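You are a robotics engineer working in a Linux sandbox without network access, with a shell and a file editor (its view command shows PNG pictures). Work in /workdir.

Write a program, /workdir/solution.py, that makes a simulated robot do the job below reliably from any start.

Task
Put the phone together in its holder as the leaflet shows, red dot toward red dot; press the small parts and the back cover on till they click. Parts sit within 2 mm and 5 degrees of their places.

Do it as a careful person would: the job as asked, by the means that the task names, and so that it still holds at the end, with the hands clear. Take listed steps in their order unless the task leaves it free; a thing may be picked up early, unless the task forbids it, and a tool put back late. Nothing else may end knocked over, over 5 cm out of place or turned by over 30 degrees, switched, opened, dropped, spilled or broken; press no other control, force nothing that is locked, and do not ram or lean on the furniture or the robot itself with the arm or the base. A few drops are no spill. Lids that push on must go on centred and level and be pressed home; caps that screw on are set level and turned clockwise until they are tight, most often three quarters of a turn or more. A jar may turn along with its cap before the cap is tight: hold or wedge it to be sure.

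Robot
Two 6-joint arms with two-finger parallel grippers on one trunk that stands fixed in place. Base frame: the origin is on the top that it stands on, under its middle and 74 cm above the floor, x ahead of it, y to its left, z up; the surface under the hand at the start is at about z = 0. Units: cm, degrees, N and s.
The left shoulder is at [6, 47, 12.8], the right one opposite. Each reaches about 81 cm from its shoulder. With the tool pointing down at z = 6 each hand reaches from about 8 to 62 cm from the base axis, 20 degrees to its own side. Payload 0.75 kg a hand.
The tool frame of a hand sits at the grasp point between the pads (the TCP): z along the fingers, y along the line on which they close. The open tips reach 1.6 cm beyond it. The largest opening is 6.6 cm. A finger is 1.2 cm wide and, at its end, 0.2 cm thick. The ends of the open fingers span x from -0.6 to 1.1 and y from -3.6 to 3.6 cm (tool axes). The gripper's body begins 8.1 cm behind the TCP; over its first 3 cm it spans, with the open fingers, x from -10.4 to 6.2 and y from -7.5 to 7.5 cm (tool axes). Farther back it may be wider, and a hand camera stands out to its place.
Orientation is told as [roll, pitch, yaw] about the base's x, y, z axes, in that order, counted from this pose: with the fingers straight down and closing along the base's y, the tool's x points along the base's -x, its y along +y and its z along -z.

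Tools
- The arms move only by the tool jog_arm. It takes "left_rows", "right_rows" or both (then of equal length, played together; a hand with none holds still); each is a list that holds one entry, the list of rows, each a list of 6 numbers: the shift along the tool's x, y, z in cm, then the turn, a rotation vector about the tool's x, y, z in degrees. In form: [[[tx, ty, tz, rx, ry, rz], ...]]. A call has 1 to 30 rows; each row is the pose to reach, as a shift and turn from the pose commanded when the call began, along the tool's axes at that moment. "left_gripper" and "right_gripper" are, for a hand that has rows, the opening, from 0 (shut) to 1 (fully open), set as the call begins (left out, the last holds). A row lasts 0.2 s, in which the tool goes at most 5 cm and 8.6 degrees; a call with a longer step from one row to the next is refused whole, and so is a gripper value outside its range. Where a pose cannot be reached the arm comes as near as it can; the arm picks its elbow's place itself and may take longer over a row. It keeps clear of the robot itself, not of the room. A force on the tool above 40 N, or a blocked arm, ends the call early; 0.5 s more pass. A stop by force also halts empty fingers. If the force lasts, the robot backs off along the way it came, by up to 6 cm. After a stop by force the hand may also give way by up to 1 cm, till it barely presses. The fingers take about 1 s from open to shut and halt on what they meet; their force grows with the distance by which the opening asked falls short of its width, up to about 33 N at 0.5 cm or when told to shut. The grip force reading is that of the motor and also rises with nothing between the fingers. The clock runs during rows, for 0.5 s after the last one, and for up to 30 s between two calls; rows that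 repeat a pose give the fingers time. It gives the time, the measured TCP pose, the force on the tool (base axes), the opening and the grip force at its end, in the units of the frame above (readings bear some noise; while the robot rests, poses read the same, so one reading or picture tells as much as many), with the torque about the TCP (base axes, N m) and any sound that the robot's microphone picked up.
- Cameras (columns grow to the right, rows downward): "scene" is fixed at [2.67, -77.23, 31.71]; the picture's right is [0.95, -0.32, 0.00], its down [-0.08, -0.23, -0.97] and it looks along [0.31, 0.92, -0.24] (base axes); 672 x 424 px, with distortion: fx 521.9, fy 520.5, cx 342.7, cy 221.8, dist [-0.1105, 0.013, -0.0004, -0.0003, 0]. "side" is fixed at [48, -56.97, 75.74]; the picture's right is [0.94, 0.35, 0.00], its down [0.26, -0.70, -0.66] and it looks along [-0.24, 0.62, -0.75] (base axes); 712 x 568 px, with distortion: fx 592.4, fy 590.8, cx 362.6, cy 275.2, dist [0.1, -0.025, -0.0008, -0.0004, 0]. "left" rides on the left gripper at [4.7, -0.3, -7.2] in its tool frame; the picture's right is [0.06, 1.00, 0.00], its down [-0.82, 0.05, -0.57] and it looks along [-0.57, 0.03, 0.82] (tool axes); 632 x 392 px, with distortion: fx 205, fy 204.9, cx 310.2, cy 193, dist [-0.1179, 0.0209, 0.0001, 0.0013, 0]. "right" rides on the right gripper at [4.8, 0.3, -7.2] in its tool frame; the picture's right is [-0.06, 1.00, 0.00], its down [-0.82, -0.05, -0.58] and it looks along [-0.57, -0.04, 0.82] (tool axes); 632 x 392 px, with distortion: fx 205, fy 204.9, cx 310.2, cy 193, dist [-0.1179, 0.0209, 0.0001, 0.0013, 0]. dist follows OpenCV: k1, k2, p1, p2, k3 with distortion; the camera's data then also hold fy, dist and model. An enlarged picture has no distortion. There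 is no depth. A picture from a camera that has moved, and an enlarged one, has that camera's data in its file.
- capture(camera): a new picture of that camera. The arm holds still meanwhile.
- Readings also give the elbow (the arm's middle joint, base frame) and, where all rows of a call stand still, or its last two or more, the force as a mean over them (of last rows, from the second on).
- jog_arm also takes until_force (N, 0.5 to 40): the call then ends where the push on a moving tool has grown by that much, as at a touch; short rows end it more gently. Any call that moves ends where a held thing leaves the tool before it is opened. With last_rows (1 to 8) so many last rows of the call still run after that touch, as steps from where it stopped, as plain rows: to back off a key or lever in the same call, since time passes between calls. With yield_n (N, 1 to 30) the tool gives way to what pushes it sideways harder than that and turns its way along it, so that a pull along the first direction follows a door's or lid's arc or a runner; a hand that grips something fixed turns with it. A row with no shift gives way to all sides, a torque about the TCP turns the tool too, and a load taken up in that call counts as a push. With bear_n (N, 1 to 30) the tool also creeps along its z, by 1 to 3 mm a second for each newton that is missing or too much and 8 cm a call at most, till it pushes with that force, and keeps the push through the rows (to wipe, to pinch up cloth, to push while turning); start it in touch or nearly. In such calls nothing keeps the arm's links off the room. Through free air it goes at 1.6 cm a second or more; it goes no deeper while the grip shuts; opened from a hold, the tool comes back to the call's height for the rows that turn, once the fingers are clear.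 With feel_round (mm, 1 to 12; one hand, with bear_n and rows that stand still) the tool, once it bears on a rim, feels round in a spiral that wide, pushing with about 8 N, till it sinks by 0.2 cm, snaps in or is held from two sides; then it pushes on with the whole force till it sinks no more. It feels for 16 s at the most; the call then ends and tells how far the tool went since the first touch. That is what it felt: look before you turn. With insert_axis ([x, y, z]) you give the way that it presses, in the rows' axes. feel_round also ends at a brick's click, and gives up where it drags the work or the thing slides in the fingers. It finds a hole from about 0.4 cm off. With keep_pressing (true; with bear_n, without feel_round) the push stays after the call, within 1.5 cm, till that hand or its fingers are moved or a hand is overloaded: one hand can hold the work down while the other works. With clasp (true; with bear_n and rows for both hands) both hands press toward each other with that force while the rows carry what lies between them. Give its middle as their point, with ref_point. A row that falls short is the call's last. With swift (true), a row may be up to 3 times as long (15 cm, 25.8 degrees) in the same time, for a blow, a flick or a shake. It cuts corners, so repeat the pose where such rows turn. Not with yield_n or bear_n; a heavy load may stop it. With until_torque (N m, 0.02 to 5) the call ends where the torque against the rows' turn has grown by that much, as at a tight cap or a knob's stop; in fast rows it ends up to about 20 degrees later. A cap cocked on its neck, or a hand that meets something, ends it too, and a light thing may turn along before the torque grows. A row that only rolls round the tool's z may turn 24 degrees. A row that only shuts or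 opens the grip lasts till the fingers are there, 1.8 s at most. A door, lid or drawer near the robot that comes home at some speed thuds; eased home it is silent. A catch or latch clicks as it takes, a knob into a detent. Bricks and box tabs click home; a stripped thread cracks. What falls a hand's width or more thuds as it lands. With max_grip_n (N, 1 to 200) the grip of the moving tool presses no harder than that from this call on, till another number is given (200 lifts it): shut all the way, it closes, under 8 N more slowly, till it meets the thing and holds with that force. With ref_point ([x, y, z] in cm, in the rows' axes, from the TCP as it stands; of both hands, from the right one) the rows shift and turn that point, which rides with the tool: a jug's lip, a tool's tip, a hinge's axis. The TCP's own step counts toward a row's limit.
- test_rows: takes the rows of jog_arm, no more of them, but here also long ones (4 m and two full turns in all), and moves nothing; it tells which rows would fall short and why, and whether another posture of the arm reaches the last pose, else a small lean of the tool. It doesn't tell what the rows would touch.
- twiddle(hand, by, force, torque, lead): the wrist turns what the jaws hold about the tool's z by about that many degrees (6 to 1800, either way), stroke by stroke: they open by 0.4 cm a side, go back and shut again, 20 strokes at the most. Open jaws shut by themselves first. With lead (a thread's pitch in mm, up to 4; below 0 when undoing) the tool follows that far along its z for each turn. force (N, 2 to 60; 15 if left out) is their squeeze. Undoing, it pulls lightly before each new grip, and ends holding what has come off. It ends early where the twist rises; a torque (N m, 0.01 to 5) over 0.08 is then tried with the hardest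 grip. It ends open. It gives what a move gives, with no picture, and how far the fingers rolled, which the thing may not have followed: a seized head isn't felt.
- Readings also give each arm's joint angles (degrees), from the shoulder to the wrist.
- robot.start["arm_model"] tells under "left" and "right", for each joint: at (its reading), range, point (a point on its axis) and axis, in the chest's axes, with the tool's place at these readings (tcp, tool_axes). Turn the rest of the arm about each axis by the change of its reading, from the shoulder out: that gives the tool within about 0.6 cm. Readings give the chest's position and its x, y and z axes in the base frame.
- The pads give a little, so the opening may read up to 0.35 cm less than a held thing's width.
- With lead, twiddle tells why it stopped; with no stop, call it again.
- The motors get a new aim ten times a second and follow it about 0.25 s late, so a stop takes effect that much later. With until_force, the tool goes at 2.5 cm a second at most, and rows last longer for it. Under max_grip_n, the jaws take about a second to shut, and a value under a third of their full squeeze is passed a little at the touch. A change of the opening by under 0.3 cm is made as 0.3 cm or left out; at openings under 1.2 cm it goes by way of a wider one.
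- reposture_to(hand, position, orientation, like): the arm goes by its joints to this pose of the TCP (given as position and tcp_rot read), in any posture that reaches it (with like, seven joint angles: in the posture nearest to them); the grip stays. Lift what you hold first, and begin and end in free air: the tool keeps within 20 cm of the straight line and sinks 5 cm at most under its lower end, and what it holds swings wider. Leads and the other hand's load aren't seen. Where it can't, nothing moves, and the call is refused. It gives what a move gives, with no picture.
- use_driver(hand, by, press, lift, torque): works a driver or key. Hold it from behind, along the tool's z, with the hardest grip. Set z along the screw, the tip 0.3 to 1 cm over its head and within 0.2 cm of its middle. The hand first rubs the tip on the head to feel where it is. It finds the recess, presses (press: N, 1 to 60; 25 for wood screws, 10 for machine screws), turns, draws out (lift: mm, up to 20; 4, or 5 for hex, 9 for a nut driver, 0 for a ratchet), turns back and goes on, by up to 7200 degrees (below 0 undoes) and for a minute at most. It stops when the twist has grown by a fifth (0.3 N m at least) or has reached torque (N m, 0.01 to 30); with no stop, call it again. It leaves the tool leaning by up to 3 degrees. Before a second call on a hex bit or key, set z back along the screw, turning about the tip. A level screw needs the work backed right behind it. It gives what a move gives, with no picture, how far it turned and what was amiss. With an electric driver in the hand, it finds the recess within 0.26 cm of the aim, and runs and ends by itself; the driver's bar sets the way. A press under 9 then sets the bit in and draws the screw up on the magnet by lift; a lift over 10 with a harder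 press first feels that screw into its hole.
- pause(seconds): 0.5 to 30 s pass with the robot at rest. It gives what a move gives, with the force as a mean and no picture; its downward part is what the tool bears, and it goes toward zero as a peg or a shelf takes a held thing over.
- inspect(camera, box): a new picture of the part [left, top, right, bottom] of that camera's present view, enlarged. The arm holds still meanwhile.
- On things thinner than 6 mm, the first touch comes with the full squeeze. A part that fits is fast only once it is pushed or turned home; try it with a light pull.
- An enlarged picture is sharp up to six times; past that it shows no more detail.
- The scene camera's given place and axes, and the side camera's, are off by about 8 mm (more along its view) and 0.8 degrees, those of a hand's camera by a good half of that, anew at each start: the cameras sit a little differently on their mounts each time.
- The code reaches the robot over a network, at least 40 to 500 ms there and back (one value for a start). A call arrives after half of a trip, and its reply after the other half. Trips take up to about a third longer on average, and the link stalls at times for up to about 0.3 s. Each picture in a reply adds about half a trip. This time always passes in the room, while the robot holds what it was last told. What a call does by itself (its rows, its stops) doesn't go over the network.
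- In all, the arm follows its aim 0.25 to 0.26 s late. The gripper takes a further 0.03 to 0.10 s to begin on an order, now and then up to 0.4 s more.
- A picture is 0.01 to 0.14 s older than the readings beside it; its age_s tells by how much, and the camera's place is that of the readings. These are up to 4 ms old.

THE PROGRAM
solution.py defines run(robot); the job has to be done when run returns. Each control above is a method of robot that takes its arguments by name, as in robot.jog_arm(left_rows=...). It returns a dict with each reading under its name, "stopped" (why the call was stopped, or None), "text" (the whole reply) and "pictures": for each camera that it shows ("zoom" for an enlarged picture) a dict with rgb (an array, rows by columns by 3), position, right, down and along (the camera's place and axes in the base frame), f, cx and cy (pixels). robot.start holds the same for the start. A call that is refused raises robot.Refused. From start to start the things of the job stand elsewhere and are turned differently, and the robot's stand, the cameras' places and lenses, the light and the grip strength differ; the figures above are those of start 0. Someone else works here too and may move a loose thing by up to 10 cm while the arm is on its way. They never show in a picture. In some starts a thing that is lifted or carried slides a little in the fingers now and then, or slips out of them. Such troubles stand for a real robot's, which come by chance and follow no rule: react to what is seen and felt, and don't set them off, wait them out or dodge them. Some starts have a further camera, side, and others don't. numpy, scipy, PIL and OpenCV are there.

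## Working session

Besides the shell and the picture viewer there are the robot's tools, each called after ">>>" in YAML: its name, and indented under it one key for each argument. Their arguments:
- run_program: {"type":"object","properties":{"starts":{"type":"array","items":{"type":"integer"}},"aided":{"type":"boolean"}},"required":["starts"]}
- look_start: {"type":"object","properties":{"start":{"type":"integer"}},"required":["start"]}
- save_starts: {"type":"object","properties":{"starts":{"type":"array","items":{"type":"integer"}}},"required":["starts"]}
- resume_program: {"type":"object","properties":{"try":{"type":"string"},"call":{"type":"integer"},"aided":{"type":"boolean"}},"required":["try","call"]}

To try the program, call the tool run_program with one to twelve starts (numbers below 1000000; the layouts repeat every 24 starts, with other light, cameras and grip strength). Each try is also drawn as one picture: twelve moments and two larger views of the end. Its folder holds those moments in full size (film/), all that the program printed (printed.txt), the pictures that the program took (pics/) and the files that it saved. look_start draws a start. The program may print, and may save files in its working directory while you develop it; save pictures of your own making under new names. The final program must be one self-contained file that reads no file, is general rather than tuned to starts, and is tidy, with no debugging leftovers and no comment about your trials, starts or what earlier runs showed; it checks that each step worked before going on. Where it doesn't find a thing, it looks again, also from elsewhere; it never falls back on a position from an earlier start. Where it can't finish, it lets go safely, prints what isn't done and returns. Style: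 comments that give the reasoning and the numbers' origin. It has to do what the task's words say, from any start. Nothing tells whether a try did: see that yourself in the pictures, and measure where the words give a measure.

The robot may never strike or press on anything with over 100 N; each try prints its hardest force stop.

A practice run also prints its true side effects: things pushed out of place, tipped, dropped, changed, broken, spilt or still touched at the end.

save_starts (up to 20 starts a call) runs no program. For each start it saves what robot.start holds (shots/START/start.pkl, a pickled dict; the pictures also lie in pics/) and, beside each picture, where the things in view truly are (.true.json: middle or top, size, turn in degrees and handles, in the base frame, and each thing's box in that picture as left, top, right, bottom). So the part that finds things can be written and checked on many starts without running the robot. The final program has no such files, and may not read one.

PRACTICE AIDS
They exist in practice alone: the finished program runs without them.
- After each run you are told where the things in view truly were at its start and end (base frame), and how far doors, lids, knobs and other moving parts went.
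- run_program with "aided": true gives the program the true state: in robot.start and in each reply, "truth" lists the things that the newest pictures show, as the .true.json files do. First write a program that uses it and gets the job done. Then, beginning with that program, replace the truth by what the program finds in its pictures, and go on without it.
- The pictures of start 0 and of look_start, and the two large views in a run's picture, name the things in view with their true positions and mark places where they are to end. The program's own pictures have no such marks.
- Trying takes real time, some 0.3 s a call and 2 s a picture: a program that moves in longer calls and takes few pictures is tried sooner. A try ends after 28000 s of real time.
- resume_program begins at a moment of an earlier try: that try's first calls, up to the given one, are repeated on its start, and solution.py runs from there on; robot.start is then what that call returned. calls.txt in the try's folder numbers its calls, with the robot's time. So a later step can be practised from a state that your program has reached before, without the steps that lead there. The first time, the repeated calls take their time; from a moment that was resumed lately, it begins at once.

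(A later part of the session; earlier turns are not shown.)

```bash
cd /workdir/dev; cat src/f_job.py | head -420
```

```text
# ---------------------------------------------------------------- the job

TRANSIT = 6.0  # height of the fingertips on the way: well over the holder with all on it
OWN = np.eye(4)
# How far a thing may be from where it is expected (cm and degrees, in its own frame).
LYING = [0.04, 0.04, 0.001, 0.01, 0.01, 0.7]
HELD, SLID = [0.1, 0.04, 0.03, 0.5, 1.5, 1.0], [0.1, 0.1, 0.5, 6, 6, 2]
LET_GO, ASKEW = [0.1, 0.1, 0.03, 1, 1, 3], [0.4, 0.4, 0.3, 8, 8, 10]
HOME = [0.04, 0.04, 0.02, 0.3, 0.3, 1.5]
FINE = (0.12, 0.07, 0.04, 0.03)  # search widths (cm) for edges that are about where expected


class Job:
    def __init__(self, robot):
        self.link = Link(robot)
        self.arms = {side: Arm(self.link, side) for side in BOARDS}
        self.holder = Thing("holder", HOLDER)
        self.things = {"holder": self.holder}
        for side, size in BOARDS.items():
            self.things[side] = Thing(side, board(*size))
        for step in STEPS:
            self.things[step.name] = Thing(step.name, SHAPES[step.name], self.things[step.board],
                                           pose(*step.slot, PEDESTAL), LYING)

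    def on(self, site):
        return [thing for thing in self.things.values() if thing.site is site]

    def place_of(self, step):
        """Where a part comes to rest when it is laid in."""
        return self.things[step.seat].pose @ pose(*step.place) @ pose(z=step.catch)

    def lose(self, part, why):
        """From now on the part is its own site, which has to be searched for."""
        part.put(None, part.pose)
        raise Trouble(f"the {part.name} {why}")

    # ---- looking

    def survey(self, arm, site):
        """Finds a board or the holder from high above."""
        holder = site is self.holder
        size, height, side = ((15.3, 7.7), PAD, 0) if holder else (BOARDS[site.name], BOARD, arm.sign)
        for x, y in ((24, 3), (16, 0), (32, 6)) if holder else ((24, 24), (18, 17), (32, 30)):
            arm.travel(pose(x, y * arm.sign, 26 if holder else 30))
            view, old = arm.picture(), site.home
            rough = likeliest_place(view, *size, height, side)[1]
            found = []
            for flip in range(0, 360, 90 if abs(size[0] - size[1]) < 2 else 180):
                site.put(None, rough @ pose(yaw=flip))
                loose = {site: ([1.5, 1.5, 1.5, 4, 4, 4], inv(site.pose) @ view.pose)}
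                fit([view], [site], loose, (2, 1.4, 0.8, 0.5))
                share = fit([view], self.on(site), loose, (0.7, 0.5, 0.3))
                # The holder's ends differ by the red dot alone.
                dot = view.colours(view.project(apply(site.local, [[[8.7, 0, 0.87]]])))[0, 0] @ RED
                found.append((dot if holder else share, max(share, site.share), site.local))
            _, share, seen = max(found, key=lambda candidate: candidate[0])
            site.put(None, old)
            if share > 0.5:
                if old is None or not holder:
                    # What tilts the site in the picture is the hand's own error.
                    hand = pose(*arm.pose[:3, 3])
                    upright = twist([0, 0, 0, *np.degrees(np.cross(seen[:3, 2], [0, 0, 1]))])
                    level = hand @ upright @ inv(hand) @ seen
                    site.home = pose(*level[:2, 3], 0, yaw_of(level))
                    arm.errors.pop(site.name, None)
                site.local = seen
                arm.correct([view], site)
                return
        raise Trouble(f"the {site.name} {'was' if holder else 'board was'} not found")

    def locate(self, arm, site):
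        """Measures the hand's pose from the whole picture, after a long move."""
        view, found = arm.picture().without(self.on(arm)), []
        loose = {site: ([1, 1, 0.5, 1.5, 1.5, 1.5], inv(site.home) @ arm.pose)}
        for x, y, coarse in ((0, 0, 0), (0, 0, 1), (1, 0, 0), (-1, 0, 0), (0, 1, 0), (0, -1, 0)):
            site.local = pose(x, y) @ site.home
            if coarse:
                fit([view], [site], loose, (3, 2.5, 2, 1.4, 1))
            share = fit([view], self.on(site), loose, (1, 0.7, 0.5, 0.35, 0.2, 0.1))
            # A part that is missing must not hide that the site itself fits.
            found.append((max(share, 0.7 * site.share), site.local))
            if share > 0.75:
                break
        share, seen = max(found, key=lambda candidate: candidate[0])
        site.local = seen if share > 0.45 else site.home
        arm.correct([view], site)
        return view if share > 0.45 else None

    def look(self, arm, site, at, doubt=0.3, unsure=()):
        """Measures the hand's pose finely from a thing and what is round it; these may have moved too.

        What the hand holds is measured as well. Things whose place is unsure are left out.
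        """
        view = arm.picture(at.corners(max(1.2, 3.5 - at.shape.half.max())))
        for part in self.on(arm):
            self.check_hold(arm, part, view)
        rest, things = view.without([*self.on(arm), *unsure]), [t for t in self.on(site) if t not in unsure]
        loose = {site: (doubt * np.array([1, 1, 0.7, 1.5, 1.5, 2]), inv(site.home) @ arm.pose)}
        fit([rest], things, loose, doubt * np.array([1.5, 1, 0.6]))
        loose.update({thing: (thing.play, OWN) for thing in things if thing.play})
        if fit([rest], things, loose, FINE) < 0.3:
            site.local = site.home
            raise Trouble(f"the {arm.side} hand lost sight of the {site.name}")
        arm.correct([view], site)
        return view

    def measure(self, view, thing, play, far_play=None):
        """Measures a thing's pose in a view whose own pose is known; returns how well it fits.

        far_play is tried too, from several sides, and taken where it fits clearly better.
        """
        others = [other for other in self.on(thing.site) if other is not thing]
        best = fit([view], [thing], {thing: (play, OWN)}, FINE, others), thing.local
        bar = best[0] + 0.08
        for seed in (np.zeros(3), *np.eye(3), *-np.eye(3)) if far_play else ():
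            if bar > 0.95:
                break
            thing.local = thing.home @ pose(*seed * far_play[:3])
            share = fit([view], [thing], {thing: (far_play, OWN)}, (0.5, 0.35, 0.2, *FINE), others)
            if share > bar:
                best, bar = (share, thing.local), share + 0.02
        thing.share, thing.local = best
        return thing.share

    def check_hold(self, arm, part, view):
        """Measures a part in the fingers, where it may have slid or from which it may be gone."""
        if arm.reading("opening") < 0.4:
            self.lose(part, "slipped out of the fingers")
        if self.measure(view, part, HELD, SLID) < 0.4:
            raise Trouble(f"the {part.name} is not seen well in the fingers")
        # The camera looks at it aslant, so a slide down would pass for a shift sideways.
        shift, turn = np.linalg.norm(untwist(inv(part.home) @ part.local).reshape(2, 3), axis=1)
        if shift > 0.08 or turn > 2:
            self.measure(view, part, SLID)
            part.home = part.local

    def search(self, arm, part):
        """Looks for a part round the place where it was last, and makes it a site there."""
        last = part.home
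        known = [thing.pose[:3, 3] for thing in self.things.values()
                 if thing.base and np.abs(thing.shape.half / part.shape.half - 1).max() < 0.3]
        self.clear(arm)
        arm.open()
        for y in last[1, 3] + np.array([0, 12, -12]) * arm.sign:
            # The leaflet stands some 15 cm behind the holder; the camera sees wide to both sides.
            x = np.clip(last[0, 3], 15, self.holder.home[0, 3] + 6)
            # Within 28 cm of the shoulder the upper arm would lean back, where a wall may be.
            outward = [x, y] - arm.chain.shoulder[:2]
            lookout = pose(*[x, y] + outward * max(0, 28 / np.linalg.norm(outward) - 1), 15, -90 * arm.sign)
            arm.recall(self.holder, lookout)
            arm.travel(lookout)
            for x in last[0, 3] + np.array([0, 13, -13]):
                wide = arm.picture(rectangle(pose(x, y), *[8 + part.shape.half.max() / 2] * 2))
                for rough in likely_poses(wide, part.shape, (x, y), 7.5, 3):
                    part.put(None, rough)
                    if all(np.linalg.norm((place - rough[:3, 3])[:2]) > 1.2 for place in known):
                        if self.recognise(arm, part, yaw_of(last)):
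                            return
        part.put(None, last)
        raise Trouble(f"the {part.name} was not found")

    def recognise(self, arm, part, yaw):
        """Tries a part's rough pose on a close picture. Of turns that fit alike, the nearest to yaw wins."""
        view, rough, found = arm.picture(part.corners(1.5)), part.home, []
        for flip in range(0, 360, 90 if np.ptp(part.shape.half) < 0.1 else 180):
            part.put(None, rough @ pose(yaw=flip))
            level = [0.5, 0.5, 0.8, 1, 1, 10]
            fit([view], [part], {part: (level, OWN)}, (0.5, 0.35, 0.2))
            share = self.measure(view, part, level, [0.5, 0.5, 0.8, 12, 12, 10])
            found.append((share - abs(wrap(yaw_of(part.local) - yaw)) / 1500, share, part.local))
        _, share, seen = max(found, key=lambda candidate: candidate[0])
        if share > 0.7:
            part.put(None, seen)
            arm.errors.pop(part.name, None)
            arm.correct([view], part)
        return share > 0.7

    # ---- moving

    def rise(self, arm):
        if arm.pose[2, 3] < TRANSIT - 1:
            arm.travel(pose(z=TRANSIT - arm.pose[2, 3]) @ arm.pose, 1.5)

    def park(self, arm):
        self.rise(arm)
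        arm.travel(pose(28, 42 * arm.sign, 22), 4)

    def clear(self, arm):
        """Takes the other arm out of this one's way, and this one up."""
        for other in self.arms.values():
            if other is not arm and (other.pose[1, 3] * other.sign < 38 or other.pose[2, 3] < 15):
                self.park(other)
        self.rise(arm)

    def approach(self, arm, site, goal, opening=None):
        """Brings the hand over goal at the height for transit."""
        self.clear(arm)
        over = pose(z=TRANSIT - goal[2, 3]) @ goal
        arm.recall(site, over)
        arm.travel(over, opening=opening)
        arm.aim(arm.command)

    def arrive(self, arm, site, goal, opening=None):
        """Approaches goal, given in the site's frame, and returns a view of the site from there."""
        for again in (False, True):
            if again:
                self.clear(arm)
                self.survey(arm, site)
            self.approach(arm, site, site.pose @ goal, opening)
            view = self.locate(arm, site)
            if view:
                return view
            if site.name in SHAPES:
                break
        raise Trouble(f"the {arm.side} hand does not see the {site.name}")

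    def hand_on(self, arm, step, spot, turned, beside=0.0):
        """The hand's pose in a part's frame, leaning as far as the reach to its seat calls for.

        The lowest corner of leaning fingers is what touches, so that comes to the spot, or beside
        it by this much toward the low side.
        """
        seat, error = self.place_of(step), (arm.shift, arm.turn)
        arm.recall(self.holder, seat)
        upright = min((pose(*spot, 90 * turned + flip) for flip in (0, 180)),
                      key=lambda T: abs(arm.wound(seat @ T)))
        lean = arm.lean_for(pose(z=1) @ seat @ upright, [0, 1, 0], EASY_STRETCH)
        arm.shift, arm.turn = error
        low = -np.sign(lean[2, 0]) * min(1, tilt_of(lean) / 5)
        hand = upright @ pose(low * beside) @ lean @ pose(-0.5 * low)
        return pose(z=spot[2] - lowest(hand)) @ hand

    def rehearse(self, arm, step, grip):
        """Measures the arm's error at the place of a part that will hide the holder."""
        goal = pose(z=1.1 - lowest(grip)) @ self.place_of(step) @ grip
        self.arrive(arm, self.holder, inv(self.holder.pose) @ goal, FULL_OPENING)
        arm.travel(goal, 1.0)
        self.look(arm, self.holder, self.holder)

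    def pick(self, arm, step, turned):
        part = self.things[step.name]
        site, stray = part.site, part.base is None
        # A long part has more leverage, so it is taken deeper. The fingertips stay 0.2 cm over the
        # board, since rubbing on that shakes the small parts off their pedestals.
        depth = max(step.rim - max(0.75, 0.25 + part.shape.half.max() / 5), BOARD + 0.2 - PEDESTAL)
        if stray:  # it lies on something; for a thin one the fingertips go down till they meet that
            depth = FOOT + (0.08 if step.rim > 0.2 else -0.2)
        grip, width = self.hand_on(arm, step, (0, 0, depth), turned, 0.15), 2 * part.shape.half[1 - turned]
        if part.shape.half.max() > 5 and not stray:
            self.rehearse(arm, step, grip)

        def hand_at(height):
            """The grip, drawn back till the fingertips are this high over the part's rim."""
            return part.pose @ pose(z=step.rim - depth + height) @ grip

        view = self.arrive(arm, site, inv(site.pose) @ hand_at(0), min(FULL_OPENING, width + 1.0))
        if not stray and self.measure(view, part, LYING, [0.6, 0.6, 0.001, 0.01, 0.01, 8]) < 0.5:
            self.lose(part, "is not in its place on the board")
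        part.home = part.local
        arm.travel(hand_at(1.3), 1.5)
        self.look(arm, site, part)
        arm.settle(hand_at(0.5), 0.1, 0.15)
        self.look(arm, site, part, 0.12)
        if part.share < 0.5:
            self.lose(part, "is not where it was")
        if stray:
            arm.settle(hand_at(0.15), 0.1, 0.08)
        if FULL_OPENING - width < 0.5:
            arm.settle(hand_at(0.15), 0.04, 0.06, lane=0.1)
            self.look(arm, site, part, 0.08)
            arm.settle(hand_at(-0.2), 0.1, 0.08, lane=0.06)
        for height in np.arange(step.rim - depth - 0.2, 0.25, -0.45):
            arm.settle(pose(z=height) @ part.pose @ grip, 0.12, 0.15)
        arm.settle(part.pose @ grip, 0.1, 0.06, lane=0.12 if stray else None)
        # A hard squeeze would roll a narrow part over.
        arm.shut(15 if width > 5 else 7)
        # The pads give, so the opening reads up to 0.35 cm short.
        if not -0.45 < arm.reading("opening") - width < 0.15:
            self.lose(part, "was not caught by the fingers")
        if not stray:
            part.play = [0.15, 0.15, 0.01, 0.5, 0.5, 2]
        self.look(arm, site, part, 0.1)
        part.put(arm, inv(arm.pose) @ part.pose)
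        arm.travel(pose(z=2.5) @ arm.pose, 0.7)
        self.check_hold(arm, part, arm.picture(part.corners(0.5)))

    def place(self, arm, step):
        """Lets a part go just over its place: the pockets leave no room for the fingers."""
        part, holder = self.things[step.name], self.holder
        ledge = PAD if step.seat == "holder" else self.things["frame"].pose[2, 3] + WALL
        half, width = part.shape.half.max(), arm.reading("opening")
        opening = min(width + 1.5, FULL_OPENING)

        def hand_at(height):
            """The hand for the part over its place, this much higher than where it is let go."""
            place = self.place_of(step)
            # A part that has tipped in the fingers is levelled as far as the arm's reach allows.
            lean = arm.lean_for(pose(z=1) @ place @ inv(part.local), [0, 1, 0], FULL_STRETCH)
            hand = inv(part.local) @ lean
            hand = pose(*-(hand @ part.local)[:3, 3]) @ hand
            sag = apply(hand @ part.local, rectangle(OWN, *part.shape.half))[:, 2].min()
            return pose(z=height + max(0.1 - sag, ledge + 0.13 - lowest(place @ hand, opening))) @ place @ hand

        if half > 5:
            self.approach(arm, holder, hand_at(0))
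            arm.recall(holder, hand_at(0))
        else:
            self.arrive(arm, holder, inv(holder.pose) @ hand_at(0))
        self.check_hold(arm, part, arm.picture(part.corners(1.0)))
        arm.travel(hand_at(1.2), 1.0)
        self.look(arm, holder, part)
        arm.settle(hand_at(0.3), 0.1, 0.15)
        self.look(arm, holder, part, 0.12)
        # The pockets and sockets leave 0.35 to 0.5 mm a side.
        turn = min(0.7, np.degrees(0.02 / half))
        for _ in range(4):
            arm.settle(hand_at(0), 0.025, 0.07, turn, lane=0.05)
            self.look(arm, holder, part, 0.05)
            miss = np.abs(arm.miss(hand_at(0)))
            if np.hypot(*miss[:2]) < 0.032 and miss[2] < 0.15 and miss[5] < 1.3 * turn:
                break
        start = arm.pose
        arm.open(opening)
        part.put(self.things[step.seat], pose(*step.place) @ pose(z=step.catch), LET_GO)
        if width > 5.9:
            # The open fingers clear the frame and the cover by only 1 mm, so they creep up past them.
            top = self.place_of(step)[2, 3] + step.rim
            arm.settle(pose(z=top + 0.1 - lowest(start, opening)) @ start, 0.1, 0.08, lane=0.07)
        arm.travel(pose(z=1.5) @ start, 0.7)
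        arm.open()

    def offsets(self, arm, step):
        """Looks at a part that was laid in; returns how far its corners are off their places."""
        part, corners = self.things[step.name], rectangle(OWN, *self.things[step.name].shape.half)
        view = self.look(arm, self.holder, part, unsure=[part])
        if self.measure(view, part, LET_GO, ASKEW) < 0.55:
            self.lose(part, "is not seen in its place")
        return apply(inv(part.home) @ part.local, corners) - corners

    def touch(self, arm, part, hand):
        """Brings the shut fingertips to just over a part that is laid in; hand counts in its frame."""
        if np.linalg.norm((arm.pose - part.pose @ hand)[:2, 3]) > 1.0:
            arm.travel(pose(z=1.3) @ part.pose @ hand, 1.5)
            self.look(arm, self.holder, part, unsure=[part])
        arm.shut()
        arm.settle(pose(z=0.5) @ part.pose @ hand, 0.1, 0.15)
        arm.settle(pose(z=0.12) @ part.pose @ hand, 0.07, 0.08, lane=0.1)

    def press_strip(self):
        """One hand holds the main board down by its shield while the other presses the strip home.

        The strip's catch bears on the main board, which only lies in the frame and would tip: 5 N
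        at the far plug, 7.6 cm before the board's edge, need 12 N at the shield, 3.1 cm behind it.
        """
        back = inv(self.things["frame"].pose)
        pressing, holding = sorted(self.arms.values(), key=lambda arm: apply(back, arm.chain.shoulder)[0])
        for arm, name, spot in ((holding, "shield", pose(1.1, 0.5, 0.093, 180)),
                                (pressing, "connector strip", pose(-1.7, 0, 0.025))):
            # With their tips 8 cm apart, the grippers clear each other when both lean back by 38
            # degrees. The corner on the camera's side is then what touches.
            part, hand = self.things[name], spot @ twist([0, 0, 0, 0, -38, 0]) @ pose(0.5)
            over = pose(z=4) @ part.pose @ pose(-2 * spot[0, 0]) @ hand
            arm.recall(self.holder, over)
            arm.travel(over, 2.0, FULL_OPENING)
            arm.aim(arm.command)
            if not self.locate(arm, self.holder):
                raise Trouble(f"the {arm.side} hand does not see the holder")
            self.touch(arm, part, hand)
        joints = holding.joints
        holding.bear(joints, 6, 14, 24, 24)
        pressing.push()
        holding.bear(joints, 14, 6, 0)
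        self.rise(holding)
        self.park(pressing)
        self.rise(holding)

    def seat(self, arm, step):
        """Checks a part that was laid in, draws it into place where it hangs, and presses it home."""
        part, pressed = self.things[step.name], False
        top = min(part.shape.top, step.rim + 0.1)
        for _ in range(7):
            if arm.pose[2, 3] > TRANSIT - 1:
                hand = self.place_of(step) @ self.hand_on(arm, step, (0, 0, top), step.turned)
                self.arrive(arm, self.holder, inv(self.holder.pose) @ hand, FULL_OPENING)
                arm.travel(pose(z=2) @ hand, 1.0)
            off = self.offsets(arm, step)
            level, high = np.hypot(*off[:, :2].T), np.abs(off[:, 2]).max()
            if self.link.clicked or not step.catch and level.max() < 0.17 and high < 0.17:
                part.home, part.play = pose(*step.place), HOME if step.catch else LYING
                part.local = pose(*part.local[:2, 3], step.place[2], yaw_of(part.local))
                return
            if level.max() > 0.8:
                break
            # The sockets' lead-ins take up about 1 mm. After a press in vain it is centred first.
            pressed = step.catch and (level.mean() < 0.07 or level.max() < 0.2 and not pressed)
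            if pressed and step.name == "connector strip":
                self.press_strip()
                continue
            # It is drawn at the middle, or toward the corner that is farthest off, which also turns it.
            weights = 0.25 + 0.6 * (level - level.mean()) / (level.sum() + 1e-6) * (not pressed)
            spot = weights @ rectangle(pose(z=top), *part.shape.half)
            self.touch(arm, part, self.hand_on(arm, step, spot, step.turned))
            if pressed:
                arm.push()
            else:
                arm.drag(-self.place_of(step)[:2, :2] @ (weights @ off)[:2], 3 if step.catch else 5)
            arm.travel(pose(z=1.7) @ arm.pose, 0.7)
            arm.open()
        self.lose(part, "does not go into its place")

    def put_back(self, arm, step):
        """Lets a part go low over the pedestal that it came from."""
        part, site = self.things[step.name], self.things[step.board]
        hand = pose(*step.slot, PEDESTAL + 0.2) @ inv(part.local)
        self.arrive(arm, site, hand)
        arm.travel(pose(z=1) @ site.pose @ hand, 1.0)
        self.locate(arm, site)
        arm.settle(site.pose @ hand, 0.08, 0.1)
```

```bash
cd /workdir/dev; sed -n 420,520p src/f_job.py; cat src/a_geom.py; cat src/d_models.py
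```

```text
        arm.settle(site.pose @ hand, 0.08, 0.1)
        arm.open()
        part.put(None, site.pose @ pose(*step.slot, PEDESTAL))
        self.rise(arm)

    def regain(self, arm, part):
        """After a trouble: notes whether the hand still has the part, and takes the hand up."""
        for _ in range(5):  # fingers that have lost a wide part take a while to meet
            opening = arm.reading("opening")
            self.link.call("pause", seconds=2.0)
            if abs(arm.reading("opening") - opening) < 0.1:
                break
        if part.base is arm and opening < 0.4:
            part.put(None, part.pose)
        if part.base is not arm and arm.reading("gripper_force") > 3 and opening > 0.4:
            arm.open(opening + 0.8)
        self.rise(arm)

    def install(self, step):
        """Takes one part from wherever it is into its place, and starts over from there if need be."""
        arm, part = self.arms[step.board], self.things[step.name]
        self.link.clicked, strays, held = False, 0, 0
        for attempt in range(8):
            try:
                if attempt:
                    self.regain(arm, part)
                held = (held + 1) * (part.base is arm)
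                if held == 2:
                    self.put_back(arm, step)
                if part.base is None:
                    self.search(arm, part)
                    # Something may stand in the fingers' way, so every other time they go across.
                    across, strays = strays % 2 and part.shape.half.max() < 3.2, strays + 1
                    self.pick(arm, step, step.turned != across)
                elif part.base is self.things[step.board]:
                    self.pick(arm, step, step.turned)
                if part.base is arm:
                    self.place(arm, step)
                self.seat(arm, step)
                return
            except Trouble as trouble:
                print(f"Trying again, since {trouble}.")
        raise Trouble(f"the {part.name} could not be put in")

    def prepare(self):
        """Finds each hand camera's place on its hand, then the boards and the holder."""
        for arm in self.arms.values():
            for x, y in ((28, 42), (34, 34), (36, 44)):
                arm.aim(pose(x, y * arm.sign, 22))
                if arm.calibrate():
                    break
            else:
                raise Trouble(f"the {arm.side} camera does not see its fingers")
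        for side, arm in self.arms.items():
            self.survey(arm, self.things[side])
            self.survey(arm, self.holder)
            self.park(arm)

    def finish(self):
        """Puts back what a hand still holds and takes both hands clear."""
        for arm in sorted(self.arms.values(), key=lambda arm: arm.pose[2, 3]):
            try:
                for step in STEPS:
                    if self.things[step.name].base is arm:
                        self.put_back(arm, step)
                self.park(arm)
            except Trouble as trouble:
                print(f"The {arm.side} hand is not clear, since {trouble}.")


def run(robot):
    job, to_do = Job(robot), list(STEPS)
    try:
        job.prepare()
        while to_do:
            job.install(to_do[0])
            print(f"The {to_do.pop(0).name} is in its place.")
    except Trouble as trouble:
        print(f"Giving up, since {trouble}. Not done: {', '.join(step.name for step in to_do)}.")
    job.finish()
import copy
import re
from dataclasses import dataclass

import cv2
import numpy as np
from scipy.spatial.transform import Rotation

inv = np.linalg.inv


# ---------------------------------------------------------------- poses (4 x 4, cm, degrees)

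def pose(x=0.0, y=0.0, z=0.0, yaw=0.0):
    """A level pose."""
    return twist([x, y, z, 0, 0, yaw])


def twist(v):
    """The pose of a shift (cm) and a rotation vector (degrees)."""
    T = np.eye(4)
    T[:3, :3] = cv2.Rodrigues(np.radians(np.asarray(v[3:], float)))[0]
    T[:3, 3] = v[:3]
    return T


def untwist(T):
    return np.r_[T[:3, 3], Rotation.from_matrix(T[:3, :3]).as_rotvec(degrees=True)]


def frame_of(position, axes):
    """A pose from a place and three axes, which the readings give rounded."""
    T = np.eye(4)
    T[:3, :3] = Rotation.from_matrix(np.array(axes, float).T).as_matrix()
    T[:3, 3] = position
    return T


def apply(T, points):
    return np.asarray(points, float) @ T[:3, :3].T + T[:3, 3]


def yaw_of(T):
    return np.degrees(np.arctan2(T[1, 0], T[0, 0]))


def tilt_of(T):
    return np.degrees(np.arccos(min(1.0, abs(T[2, 2]))))


def wrap(angle, period=360):
    return (angle + period / 2) % period - period / 2


# A hand with its fingers straight down and closing along y.
DOWN = np.diag([-1.0, 1.0, -1.0, 1.0])


# ---------------------------------------------------------------- the things

# All measures (cm) come from fitting these outlines to hand camera pictures from all sides. A
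# part's x points to the red dot once it is in the phone.
SIGNS = (1, -1)
FOOT = -0.055  # the height of the face that a part rests on, in its own frame
PAD, BOARD, PEDESTAL = 2.0, 0.4, 1.4  # heights over the table: the holder, a board, the parts on it
FLOOR, WALL = 0.2, 0.78  # heights in the frame
PCB, FENCE = 0.065, 0.12  # a circuit board's thickness, and its sockets' height over it


def circle(x, y, diameter, z, contrast, step=0.1):
    return Outline(x, y, diameter, diameter, diameter / 2, z, contrast, step)


def block(length, width, height, *marks):
    """A small box with marks on its top. Its sides mirror what is round it, so they are left out."""
    return Shape([Outline(0, 0, length, width, 0, height, ANY, min(0.2, width / 12)), *marks],
                 [(0, 0, length, width, 0, height)])


def socket(x, y, length, width, contrast):
    return [Outline(x, y, length + 0.16, width + 0.16, 0.12, (PCB, PCB + FENCE), contrast, 0.12, False),
            Outline(x, y, length, width, 0.05, (PCB + 0.11, PCB), -contrast, 0.12, False)]


def board(length, width):
    return Shape([Outline(0, 0, length, width, 0.85, (0.19, BOARD), BLUE, 0.4)])


STOPS = ([(i * 4.79, j * 3.53, 1.8, 0.615) for i in SIGNS for j in SIGNS]
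         + [(i * 7.325, 0, 0.615, 3.6) for i in SIGNS])
HOLDER = Shape([Outline(0, 0, 15.32, 7.73, 0.1, (0.87, PAD), BLUE, 0.25, False),
                Outline(0, 0, 19.11, 10.33, 0.6, (0, 0.79), BLUE, 0.4, False),
                circle(8.626, 0, 1.28, 0.87, RED, 0.15),
                *[circle(i * 8.677, j * 4.285, 0.32, 1.0, DARK, 0.1) for i in SIGNS for j in SIGNS],
                *[Outline(x, y, a, b, 0, 2.337, ANY, 0.15, False) for x, y, a, b in STOPS],
                *[Outline(x, y, a - 0.4, b - 0.4, 0, 2.543, LIGHT, 0.15, False) for x, y, a, b in STOPS]],
               [(0, 0, 15.3, 7.7, 0.87, PAD), *[(x, y, a - 0.1, b - 0.1, PAD, 2.337) for x, y, a, b in STOPS]])

SHAPES = {
    "frame": Shape([Outline(0, 0, 14.03, 6.41, 0.95, (0.1, WALL), ANY, 0.2),
                    Outline(0, 0, 13.58, 5.955, 0.735, (WALL, FLOOR), LIGHT, 0.2),
                    Outline(-1.105, 0, 5.0, 4.2, 0, 0.213, DARK, 0.2),
                    circle(4.606, 0, 1.29, 0.213, RED, 0.15),
                    *[Outline(x, 0, 0.2, 5.6, 0, (FLOOR, 0.54), DARK, 0.2, False) for x in (-4.512, 2.3)]],
                   [(0, 0, 13.4, 5.8, 0, FLOOR), *[(0, i * 3.09, 12.4, 0.22, 0, WALL) for i in SIGNS],
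                    *[(i * 6.9, 0, 0.22, 4.8, 0, WALL) for i in SIGNS],
                    *[(x, 0, 0.16, 5.9, 0, 0.5) for x in (-4.512, 2.3)]]),
    "main board": Shape([Outline(0, 0, 4.29, 5.855, 0.7, (0.02, PCB), ANY, 0.15, False),
                         Outline(-0.945, -1.655, 1.3, 1.3, 0, 0.234, DARK),
                         Outline(0.354, -1.356, 0.9, 0.9, 0, 0.234, DARK),
                         Outline(-0.349, -1.597, 3.01, 2.0, 0, (PCB, 0.125), RED, 0.15),
                         Outline(-1.63, 0.296, 0.607, 1.01, 0, 0.135, WARM),
                         *socket(-0.987, 1.85, 1.673, 1.673, RED), *socket(0.914, 1.85, 1.372, 1.372, RED)],
                        [(0, 0, 4.29, 5.855, 0, PCB)]),
    "charging board": Shape([Outline(0, 0, 2.07, 5.866, 0.65, (0.02, PCB), ANY, 0.12, False),
                             Outline(0.545, 0.295, 0.607, 1.01, 0, 0.13, WARM),
                             Outline(-0.66, 0, 0.696, 0.886, 0.1, 0.27, WARM, 0.1, False),
                             *socket(0.07, 1.603, 1.665, 1.07, WARM), *socket(0.07, -1.435, 1.665, 1.572, DARK)],
                            [(0, 0, 2.07, 5.866, 0, PCB)]),
    "large camera": block(1.61, 1.61, 0.313, circle(0, 0, 1.206, (0.313, 0.412), DARK)),
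    "small camera": block(1.31, 1.31, 0.313, circle(0, 0, 0.981, (0.313, 0.412), DARK)),
    "shield": block(3.2, 2.2, 0.093, *[circle(0.46 * (i - 2.5), 0.6 * j, 0.13, 0.093, DARK, 0.12)
                                       for i in range(6) for j in (-1, 0, 1)]),
    "vibration motor": block(1.61, 1.01, 0.3, Outline(0, 0, 1.01, 0.606, 0.164, 0.3, -RED)),
    "loudspeaker": block(1.61, 1.51, 0.33, Outline(0, 0, 1.156, 1.057, 0.22, 0.33, LIGHT)),
    "battery": block(6.53, 5.874, 0.361, Outline(2.96, 0, 0.61, 5.874, 0, 0.361, WARM, 0.2),
                     Outline(1.654, 2.3, 1.5, 1.2, 0.42, 0.361, GREEN)),
    "connector strip": Shape([Outline(0, 0, 7.51, 1.01, 0, 0.025, WARM, 0.15),
                              *[Outline(i * 4.06, 0, 0.614, 1.01, 0, 0.038, ANY) for i in SIGNS]],
                             [(0, 0, 8.73, 1.01, -0.02, 0.025)]),
    "back cover": Shape([Outline(0, 0, 14.0, 6.385, 0.935, 0.075, ANY, 0.2),
                         circle(3.606, 1.85, 1.607, 0.22, LIGHT), circle(3.606, 1.85, 1.13, 0.22, DARK),
                         circle(5.507, 1.85, 1.306, 0.22, LIGHT), circle(5.507, 1.85, 0.917, 0.22, DARK)],
                        [(0, 0, 14.0, 4.8, 0, 0.075), (0, 0, 12.4, 6.385, 0, 0.075),
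                         (0, 0, 13.5, 5.9, 0, 0.075)]),
}

BOARDS = {"left": (21, 20), "right": (27, 20)}


@dataclass
class Step:
    """What there is to know about one part."""

    name: str
    board: str  # the board it lies on, and so the arm that fetches it
    slot: tuple  # its place on that board
    seat: str  # what it goes into
    place: tuple  # its place in that
    rim: float  # the height of the sides that the fingers take
    catch: float = 0  # how far above its place it rests till it is pressed; 0: it only lies there
    turned: bool = False  # the fingers close along its x, not its y


# The leaflet's order.
STEPS = [
    Step("frame", "left", (0.045, -5.2), "holder", (0, 0, PAD - FOOT), WALL),
    Step("main board", "left", (-6.585, 4.8), "frame", (4.593, 0, FLOOR - FOOT), PCB),
    Step("charging board", "right", (-10.82, 4.6), "frame", (-5.7, 0, FLOOR - FOOT), PCB),
    Step("large camera", "left", (1.03, 4.79), "main board", (-0.987, 1.85, 0.105), 0.313, 0.12, True),
    Step("small camera", "left", (6.63, 4.79), "main board", (0.914, 1.85, 0.105), 0.313, 0.12),
    Step("shield", "right", (5.2, 7.0), "main board", (-0.345, -1.6, 0.253), 0.093, 0.12, True),
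    Step("vibration motor", "right", (-5.4, 7.0), "charging board", (0.07, 1.603, 0.11), 0.3, 0.12),
    Step("loudspeaker", "right", (-5.4, 2.2), "charging board", (0.07, -1.435, 0.11), 0.33, 0.12),
    Step("battery", "right", (8.607, -5.615), "frame", (-1.106, 0, FLOOR - FOOT), 0.361),
    Step("connector strip", "right", (5.2, 2.2), "frame", (-1.093, 0.295, 0.66), 0.025, 0.12),
    Step("back cover", "right", (-5.2, -5.62), "frame", (0, 0, WALL - FOOT), 0.075, 0.15),
]
```

```bash
cd /workdir/dev; cat src/c_arm.py
```

```text
# ---------------------------------------------------------------- the arms

# The hand frame sits midway between the fingertips' ends, z up and y along the closing line. The
# tips reach 1.6 cm beyond the TCP and span the tool's x from -0.6 to 1.1 cm.
TIPS = DOWN @ pose(x=-0.25, z=-1.6)
FULL_OPENING = 6.6
# From shoulder to wrist the straight arm measures 60.6 cm. Fine work keeps the elbow bent by 35
# degrees, plain moves by 25.
EASY_STRETCH, FULL_STRETCH = 57.8, 59.2
STIFFNESS = np.array([4.4, 4.4, 4.4, 1.5, 1.5, 1.5])  # N m a degree, measured by pressing on the table


def finger(side, opening, length):
    """The silhouette of a fingertip as the hand camera sees it, in the hand frame.

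    It runs down the outer edge on the camera's side, round the 1.0 x 0.16 cm end and up the far
    inner edge. The slopes were measured in pictures at several openings.
    """
    corners = np.array([[-0.5 - 0.201 * length, 0.157 + 0.456 * length, length],
                        [-0.5, 0.157, 0], [-0.5, 0, 0], [0.5, 0, 0],
                        [0.5 + 0.346 * length, 0.096 * length, length]])
    return (corners + [0, opening / 2 - 0.009, 0]) * [1, side, 1]


def fingers(opening):
    edges = []
    for side in (1, -1):
        corners = finger(side, opening, 2.0)[::side]
        edges += [Edge(a, b, DARK, 0.08) for a, b in zip(corners, corners[1:])]
    return Shape(edges)


def lowest(hand, opening=0.0):
    """The height of the fingertips' lowest corner."""
    return rectangle(hand, 0.5, opening / 2)[:, 2].min()


class Chain:
    """An arm's six joints, from the model that the robot gives."""

    JOINTS = [0, 1, 3, 4, 5, 6]  # the third of the seven is fixed

    def __init__(self, model, chest):
        self.at = np.array(model["at"])[self.JOINTS]
        self.points = apply(chest, model["point"])[self.JOINTS]
        axes = np.array(model["axis"])[self.JOINTS] @ chest[:3, :3].T
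        self.axes = axes / np.linalg.norm(axes, axis=1, keepdims=True)
        self.hand = chest @ frame_of(model["tcp"], model["tool_axes"]) @ TIPS
        self.shoulder, self.wrist = self.points[1], apply(inv(self.hand), self.points[4])

    def forward(self, joints):
        """The hand's pose, and how it shifts (cm) and turns (degrees) per degree of each joint."""
        T, axes, points = np.eye(4), [], []
        for axis, point, angle in zip(self.axes, self.points, joints - self.at):
            axes.append(T[:3, :3] @ axis)
            points.append(apply(T, point))
            T = T @ pose(*point) @ twist([0, 0, 0, *axis * angle]) @ pose(*-point)
        T = T @ self.hand
        return T, np.c_[np.radians(np.cross(axes, T[:3, 3] - points)), axes].T

    def solve(self, goal, joints):
        for _ in range(30):
            T, slopes = self.forward(joints)
            miss = np.r_[goal[:3, 3] - T[:3, 3], untwist(goal @ inv(T))[3:]]
            step = np.linalg.lstsq(slopes, miss, rcond=1e-4)[0]
            joints = joints + step * min(1, 20 / (np.abs(step).max() + 1e-9))
            if np.abs(miss).max() < 1e-4:
                break
        return joints


class Trouble(Exception):
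    """A step did not work out."""


class Link:
    """The robot's controls; it keeps the newest readings and whether a catch was heard to take."""

    def __init__(self, robot):
        self.robot, self.reading, self.clicked, self.calm = robot, robot.start, False, True

    def call(self, control, **arguments):
        try:
            reply = getattr(self.robot, control)(**arguments)
        except self.robot.Refused as refusal:
            raise Trouble(f"{control} was refused: {refusal}") from None
        if "left_position" in reply:
            self.reading, self.calm = reply, control == "pause"
        # A catch snaps as it takes and pops as it comes undone.
        for sound in re.findall("snap|click|pop", str(reply.get("heard"))):
            self.clicked = sound != "pop"
        return reply

    def rest(self):
        """Waits for the wrist to stop swinging; a picture brings no readings of its own."""
        if not self.calm:
            self.call("pause", seconds=0.5)


class Arm:
    """An arm with its hand camera. Goals are true poses of the hand frame in the world.

    The readings come from the motors and are off by millimetres and degrees. Each look at known
    things measures that error (shift and turn), which then holds near that pose.
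    """

    def __init__(self, link, side):
        start = link.robot.start
        self.link, self.side, self.sign = link, side, 1 if side == "left" else -1
        model = start["arm_model"][side]
        self.chain = Chain(model, pose(*np.subtract(self.reading("position"), model["tcp"])))
        self.lens = start["pictures"][side]
        camera = frame_of(self.lens["position"], [self.lens[k] for k in ("right", "down", "along")])
        self.mount = inv(self.read) @ camera
        self.shift, self.turn, self.errors = np.zeros(3), np.eye(4), {}
        self.command, self.toggle, self.landed, self.bias = self.read, 0, False, np.zeros((2, 3))

    # ---- readings

    def reading(self, name):
        return self.link.reading[f"{self.side}_{name}"]

    @property
    def read(self):
        T = pose(*self.reading("position"))
        T[:3, :3] = Rotation.from_euler("xyz", self.reading("tcp_rot"), degrees=True).as_matrix()
        return T @ DOWN @ TIPS

    @property
    def pose(self):
        return self.to_true(self.read)

    @property
    def joints(self):
        """The joint angles, refined by the pose, which is given with more digits."""
        joints, read = np.array(self.reading("joint angles"))[Chain.JOINTS], self.read
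        T, slopes = self.chain.forward(joints)
        miss = np.r_[read[:3, 3] - T[:3, 3], untwist(read @ inv(T))[3:]]
        # The readings scatter by 0.03 degrees for a joint, 0.01 cm and 0.05 degrees for the pose.
        noise = np.diag(np.square([0.01] * 3 + [0.05] * 3)) / 0.03 ** 2
        return joints + slopes.T @ np.linalg.solve(slopes @ slopes.T + noise, miss)

    def to_true(self, read):
        return pose(*read[:3, 3] + self.shift) @ self.turn @ pose(*-read[:3, 3]) @ read

    def to_read(self, true):
        return pose(*true[:3, 3] - self.shift) @ inv(self.turn) @ pose(*-true[:3, 3]) @ true

    def correct(self, views, site):
        """Takes in that a site appears away from its home in these views: it is the hand that is off."""
        back, site.local = site.home @ inv(site.local), site.home
        read, true = self.read, back @ self.pose
        self.shift = true[:3, 3] - read[:3, 3]
        self.turn = frame_of([0, 0, 0], read[:3, :3] @ true[:3, :3].T)
        self.errors.setdefault(site.name, []).append((true, self.shift, self.turn))
        for view in views:
            view.pose = back @ view.pose

    def recall(self, site, goal):
        """Takes up the error that was measured nearest to goal; a degree of lean counts as 2 mm."""
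        def distance(sample):
            return np.linalg.norm(sample[0][:3, 3] - goal[:3, 3]) + 11 * np.linalg.norm(sample[0][:3, 2] - goal[:3, 2])

        if site.name in self.errors:
            _, self.shift, self.turn = min(self.errors[site.name][::-1], key=distance)

    # ---- pictures

    def picture(self, points=None):
        """A picture enlarged to hold these points of the world, or the whole one."""
        self.link.rest()
        height, width = self.lens["rgb"].shape[:2]
        box = [0, 0, width, height]
        if points is not None:
            local = apply(inv(self.pose @ self.mount), points)
            flat = local[:, :2] / np.maximum(local[:, 2:], 0.5 * np.hypot(*local[:, :2].T)[:, None])
            k1, k2 = self.lens["dist"][:2]
            r2 = (flat ** 2).sum(1, keepdims=True)
            pixels = flat * (1 + k1 * r2 + k2 * r2 ** 2) * self.lens["f"]
            pixels += [self.lens["cx"], self.lens["cy"]]
            # Below the fingertips, at two thirds of the height, the camera sees only the room.
            pixels = np.clip(pixels, 0, [width, 0.66 * height])
            low, high = pixels.min(0), pixels.max(0)
            half = np.clip(max((high - low) / [width, height]), 1 / 6, 1) * np.array([width, height]) / 2
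            middle = np.clip((low + high) / 2, half, [width, height] - half)
            box = [int(round(v)) for v in (*middle - half, *middle + half)]
        reply = self.link.call("inspect", camera=self.side, box=box)
        view = View(reply["pictures"]["zoom"], self.pose @ self.mount)
        for side in (1, -1):
            # From 1.2 cm above its tip, a finger and the gripper fill the picture out to its side.
            corners = np.vstack([finger(side, self.reading("opening"), 1.2)[:-1],
                                 finger(side, self.reading("opening"), 8.0)[-1]])
            corners = np.vstack([corners, corners[[-1, 0]] + [0, 40 * side, 0]])
            outline = view.project(apply(self.pose, corners)).round().astype(np.int32)
            cv2.fillPoly(view.masked, [outline], 1)
        view.masked = cv2.dilate(view.masked, np.ones((7, 7), np.uint8))
        return view

    def calibrate(self):
        """Finds the camera's true place on the hand from the fingertips in its pictures."""
        self.open()
        tips = np.vstack([finger(side, FULL_OPENING, 1.0) for side in (1, -1)])
        seen = Thing("fingers", fingers(self.reading("opening")), None, np.eye(4))
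        for close, reaches in ((False, (1.5, 1, 0.6, 0.3, 0.15)), (True, (0.2, 0.1, 0.05, 0.03, 0.03))):
            view = self.picture(apply(self.pose @ seen.local, tips) if close else None)
            view.masked[:], view.pose = 0, self.mount
            # The mount is off by up to 1 cm along the camera's view, 0.5 cm across and 0.5 degrees.
            share = fit([view], [seen], {seen: ([1, 1, 2, 0.5, 0.5, 0.5], self.mount)}, reaches)
        self.mount = inv(seen.local) @ self.mount
        return share > 0.8

    # ---- moves

    def send(self, control, command, **arguments):
        stopped = self.link.call(control, **arguments)["stopped"]
        self.command = self.read if stopped else command
        if stopped:
            raise Trouble(f"the {self.side} arm was stopped: {stopped}")

    def play(self, commands, opening=None, **options):
        """Sends poses of the hand, as the readings count them, as rows."""
        back = inv(self.command @ inv(TIPS))
        options[f"{self.side}_rows"] = [[untwist(back @ T @ inv(TIPS)).tolist() for T in commands]]
        if opening is not None:
            options[f"{self.side}_gripper"] = float(np.clip(opening / FULL_OPENING, 0, 1))
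        self.send("jog_arm", commands[-1], **options)

    def shut(self, squeeze=15):
        self.play([self.command] * 3, 0, max_grip_n=squeeze)

    def open(self, opening=FULL_OPENING):
        """Opens the fingers and checks that they did.

        A change of under 0.3 cm may be left out; a harder squeeze first makes it a bigger one.
        """
        for again in (False, True):
            if again:
                self.shut(30)
            self.play([self.command] * 3, opening)
            if self.reading("opening") > min(opening, FULL_OPENING) - 0.15:
                return
        raise Trouble(f"the {self.side} fingers do not open")

    def aim(self, command):
        """Sends a pose outright. Unlike rows, which count from the last command, it cannot drift."""
        tcp = command @ inv(TIPS) @ DOWN
        self.send("reposture_to", command, hand=self.side, position=tcp[:3, 3].tolist(),
                  orientation=Rotation.from_matrix(tcp[:3, :3]).as_euler("xyz", True).tolist(),
                  like=self.reading("joint angles"))

    def wound(self, T):
        """The wrist's turn for a pose: its yaw, counted from the direction of the arm."""
        outward = T[:2, 3] - self.chain.shoulder[:2]
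        return wrap(yaw_of(T) - np.degrees(np.arctan2(outward[1], outward[0])))

    def stretch(self, goal):
        return np.linalg.norm(apply(self.to_read(goal), self.chain.wrist) - self.chain.shoulder)

    def lean_for(self, goal, axis, stretch):
        """The least turn about an axis of the hand frame that brings goal within reach."""
        for angle in np.arange(0, 45, 0.5):
            for lean in (twist([0, 0, 0, *np.multiply(axis, sign * angle)]) for sign in (1, -1)):
                if self.stretch(goal @ lean) < stretch:
                    return lean
        raise Trouble(f"the {self.side} arm cannot reach {goal[:3, 3].round()}")

    def glide(self, command, step, opening=None):
        """Takes the command along a straight line, step cm and 7 degrees a row at most."""
        start = self.command
        # The wrist cannot turn through 180 degrees, so the hand takes the way that avoids it.
        winding = self.wound(command) - self.wound(start)
        turn = winding + wrap(yaw_of(command) - yaw_of(start) - winding)
        run = command[:3, 3] - start[:3, 3]
        lean = untwist(inv(pose(yaw=turn) @ start) @ command)[3:]
        count = int(np.ceil(max(np.linalg.norm(run) / step, (abs(turn) + np.linalg.norm(lean)) / 7, 1)))
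        rows = [pose(*start[:3, 3] + s * run, s * turn) @ pose(*-start[:3, 3]) @ start
                @ twist([0, 0, 0, *s * lean]) for s in np.arange(1, count + 1) / count]
        # A row's turn is a rotation vector from the call's start, so a call turns under 180 degrees.
        for first in range(0, count, 24):
            self.play(rows[first:first + 24] + rows[-1:] * 2 * (first + 24 >= count), opening)

    def lead(self, joints, change):
        """The command under which the joints, from where they are, go on by change (degrees).

        The command has to carry the arm's weight and then to overcome most of the friction; inside
        the friction a joint still creeps by about 4 % of its lead each second. The values were
        measured in free air. The shoulder's grow with the reach, which is its lift per degree.
        """
        lift = self.chain.forward(joints + change)[1][2, 1]
        sag = np.array([0, 1.3 * lift, -0.47, 0, -0.05, 0])
        rub = np.array([0.26, 0.2 - 0.4 * lift, 0.25, 0.05, 0.05, 0.15])
        return joints + change + sag + rub * np.tanh(change / 0.06)

    def travel(self, goal, step=3.0, opening=None):
        """A plain move, good to a few millimetres; the hand leans where it must to get there."""
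        sideways = np.cross([0, 0, 1], goal[:3, 3] - self.chain.shoulder) @ goal[:3, :3]
        goal = goal @ self.lean_for(goal, sideways / np.linalg.norm(sideways), FULL_STRETCH)
        joints = self.joints
        guess = joints + np.eye(6)[5] * (self.wound(self.to_read(goal)) - self.wound(self.read))
        change = self.chain.solve(self.to_read(goal), guess) - joints
        self.glide(self.chain.forward(self.lead(joints, change))[0], step, opening)

    def miss(self, goal):
        """The shift and turn that the fingertips lack to goal, in the base's axes."""
        target, read = self.to_read(goal), self.read
        return np.r_[target[:3, 3] - read[:3, 3], untwist(target @ inv(read))[3:]]

    def step(self, goal, gently):
        """A short move toward goal; gently, the big joints only creep and so stop at a touch.

        Every new command lands the loose wrist anew, with a scatter of about 0.6 mm at the tips,
        but one within 1.3 mm of the last is ignored. The shoulder has friction to spare, so its
        command takes turns being 1.1 mm high and low, which it does not follow.
        """
        joints = self.joints
        change = self.chain.solve(self.to_read(goal), joints) - joints
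        slopes = self.chain.forward(joints)[1][[0, 1, 5, 2]]
        if gently:
            # The wrist makes up for the miss in x, y and yaw, and the shoulder for the height.
            miss = self.miss(goal)[[0, 1, 5, 2]]
            shoulder = np.linalg.solve(slopes[:, [1, 3, 4, 5]], miss)[0]
            change[:3] = np.clip([change[0], shoulder, change[2] / 10], -0.03, [0.03, 0.07, 0.03])
            change[1] = max(change[1], 0.6 * shoulder)
            change[3:] = np.linalg.solve(slopes[:3, 3:], miss[:3])
            if self.landed:
                self.bias[self.toggle] += 0.35 * change[3:]
        else:
            self.bias = np.zeros((2, 3))
        self.toggle, self.landed = 1 - self.toggle, gently
        aim = self.lead(joints, change)
        aim[1] += 0.22 * (self.toggle - 0.5) / slopes[3, 1]
        aim[3:] += self.bias[self.toggle]
        self.aim(self.chain.forward(aim)[0])

    def settle(self, goal, across, up, turn=1.0, lane=None):
        """Brings the fingertips to goal within across (level) and up (cm) and turn (yaw, degrees).

        It steps till the wrist happens to land well. With a lane (cm) it goes gently: within that
        of the line to goal it keeps the command and lets the shoulder creep on. Returns whether it
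        got there; it gives up where something under the hand stops it.
        """
        left, best, idle, self.landed = np.inf, np.inf, 0, False
        for _ in range(120):
            miss = self.miss(goal)
            level, fall = np.hypot(*miss[:2]), abs(miss[2])
            if abs(miss[5]) < turn and level < across and fall < up:
                return True
            idle = (idle + 1) * (miss[2] < -up and fall > best - 0.02)
            best = min(best, fall) if idle else fall
            if idle > 12:
                break
            if lane and abs(miss[5]) < turn and level < lane and up < fall < left - 0.012:
                self.link.call("pause", seconds=float(np.clip(40 * fall, 1.5, 3)))
                left, self.landed = fall, False
            else:
                self.step(goal, bool(lane))
                left = np.inf
        return False

    def bearing(self, joints, force):
        """The command under which the hand, with its joints here, bears straight down with force (N).

        A command that simply lay lower would push sideways half as hard, since the wrist is softer
        than the shoulder. So each joint gets the lead that its own share of the load calls for.
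        """
        share = -np.degrees(self.chain.forward(joints)[1][2]) / 100 / STIFFNESS
        return self.chain.forward(self.lead(joints, force * share))[0]

    def bear(self, joints, *forces):
        self.play([self.bearing(joints, force) for force in forces])

    def push(self):
        """Bears down harder and harder till something clicks, then lets off."""
        joints = self.joints
        for force in range(4, 36, 3):  # push fits take up to 30 N, and the robot stops at 40
            self.bear(joints, force, force)
            if self.link.clicked:
                break
        self.bear(joints, 0.6 * force, 0.3 * force, 0)

    def drag(self, shift, force):
        """Bears down with force (N) and draws what is under the fingertips along by shift (cm, level)."""
        joints, way, pull = self.joints, shift / np.linalg.norm(shift), np.zeros(2)
        self.bear(joints, force, force, force)
        start = self.read[:2, 3]
        for _ in range(12):
            left = start + shift - self.read[:2, 3]
            if left @ way < 0.02 or self.link.clicked:
                break
            pull += 0.6 * left + 0.08 * way
            self.play([pose(*pull) @ self.bearing(joints, force)] * 2)
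        # The sideways pull goes first, or it would draw the thing on as the weight comes off.
        self.bear(self.joints, force, force, force / 2, 0)
```

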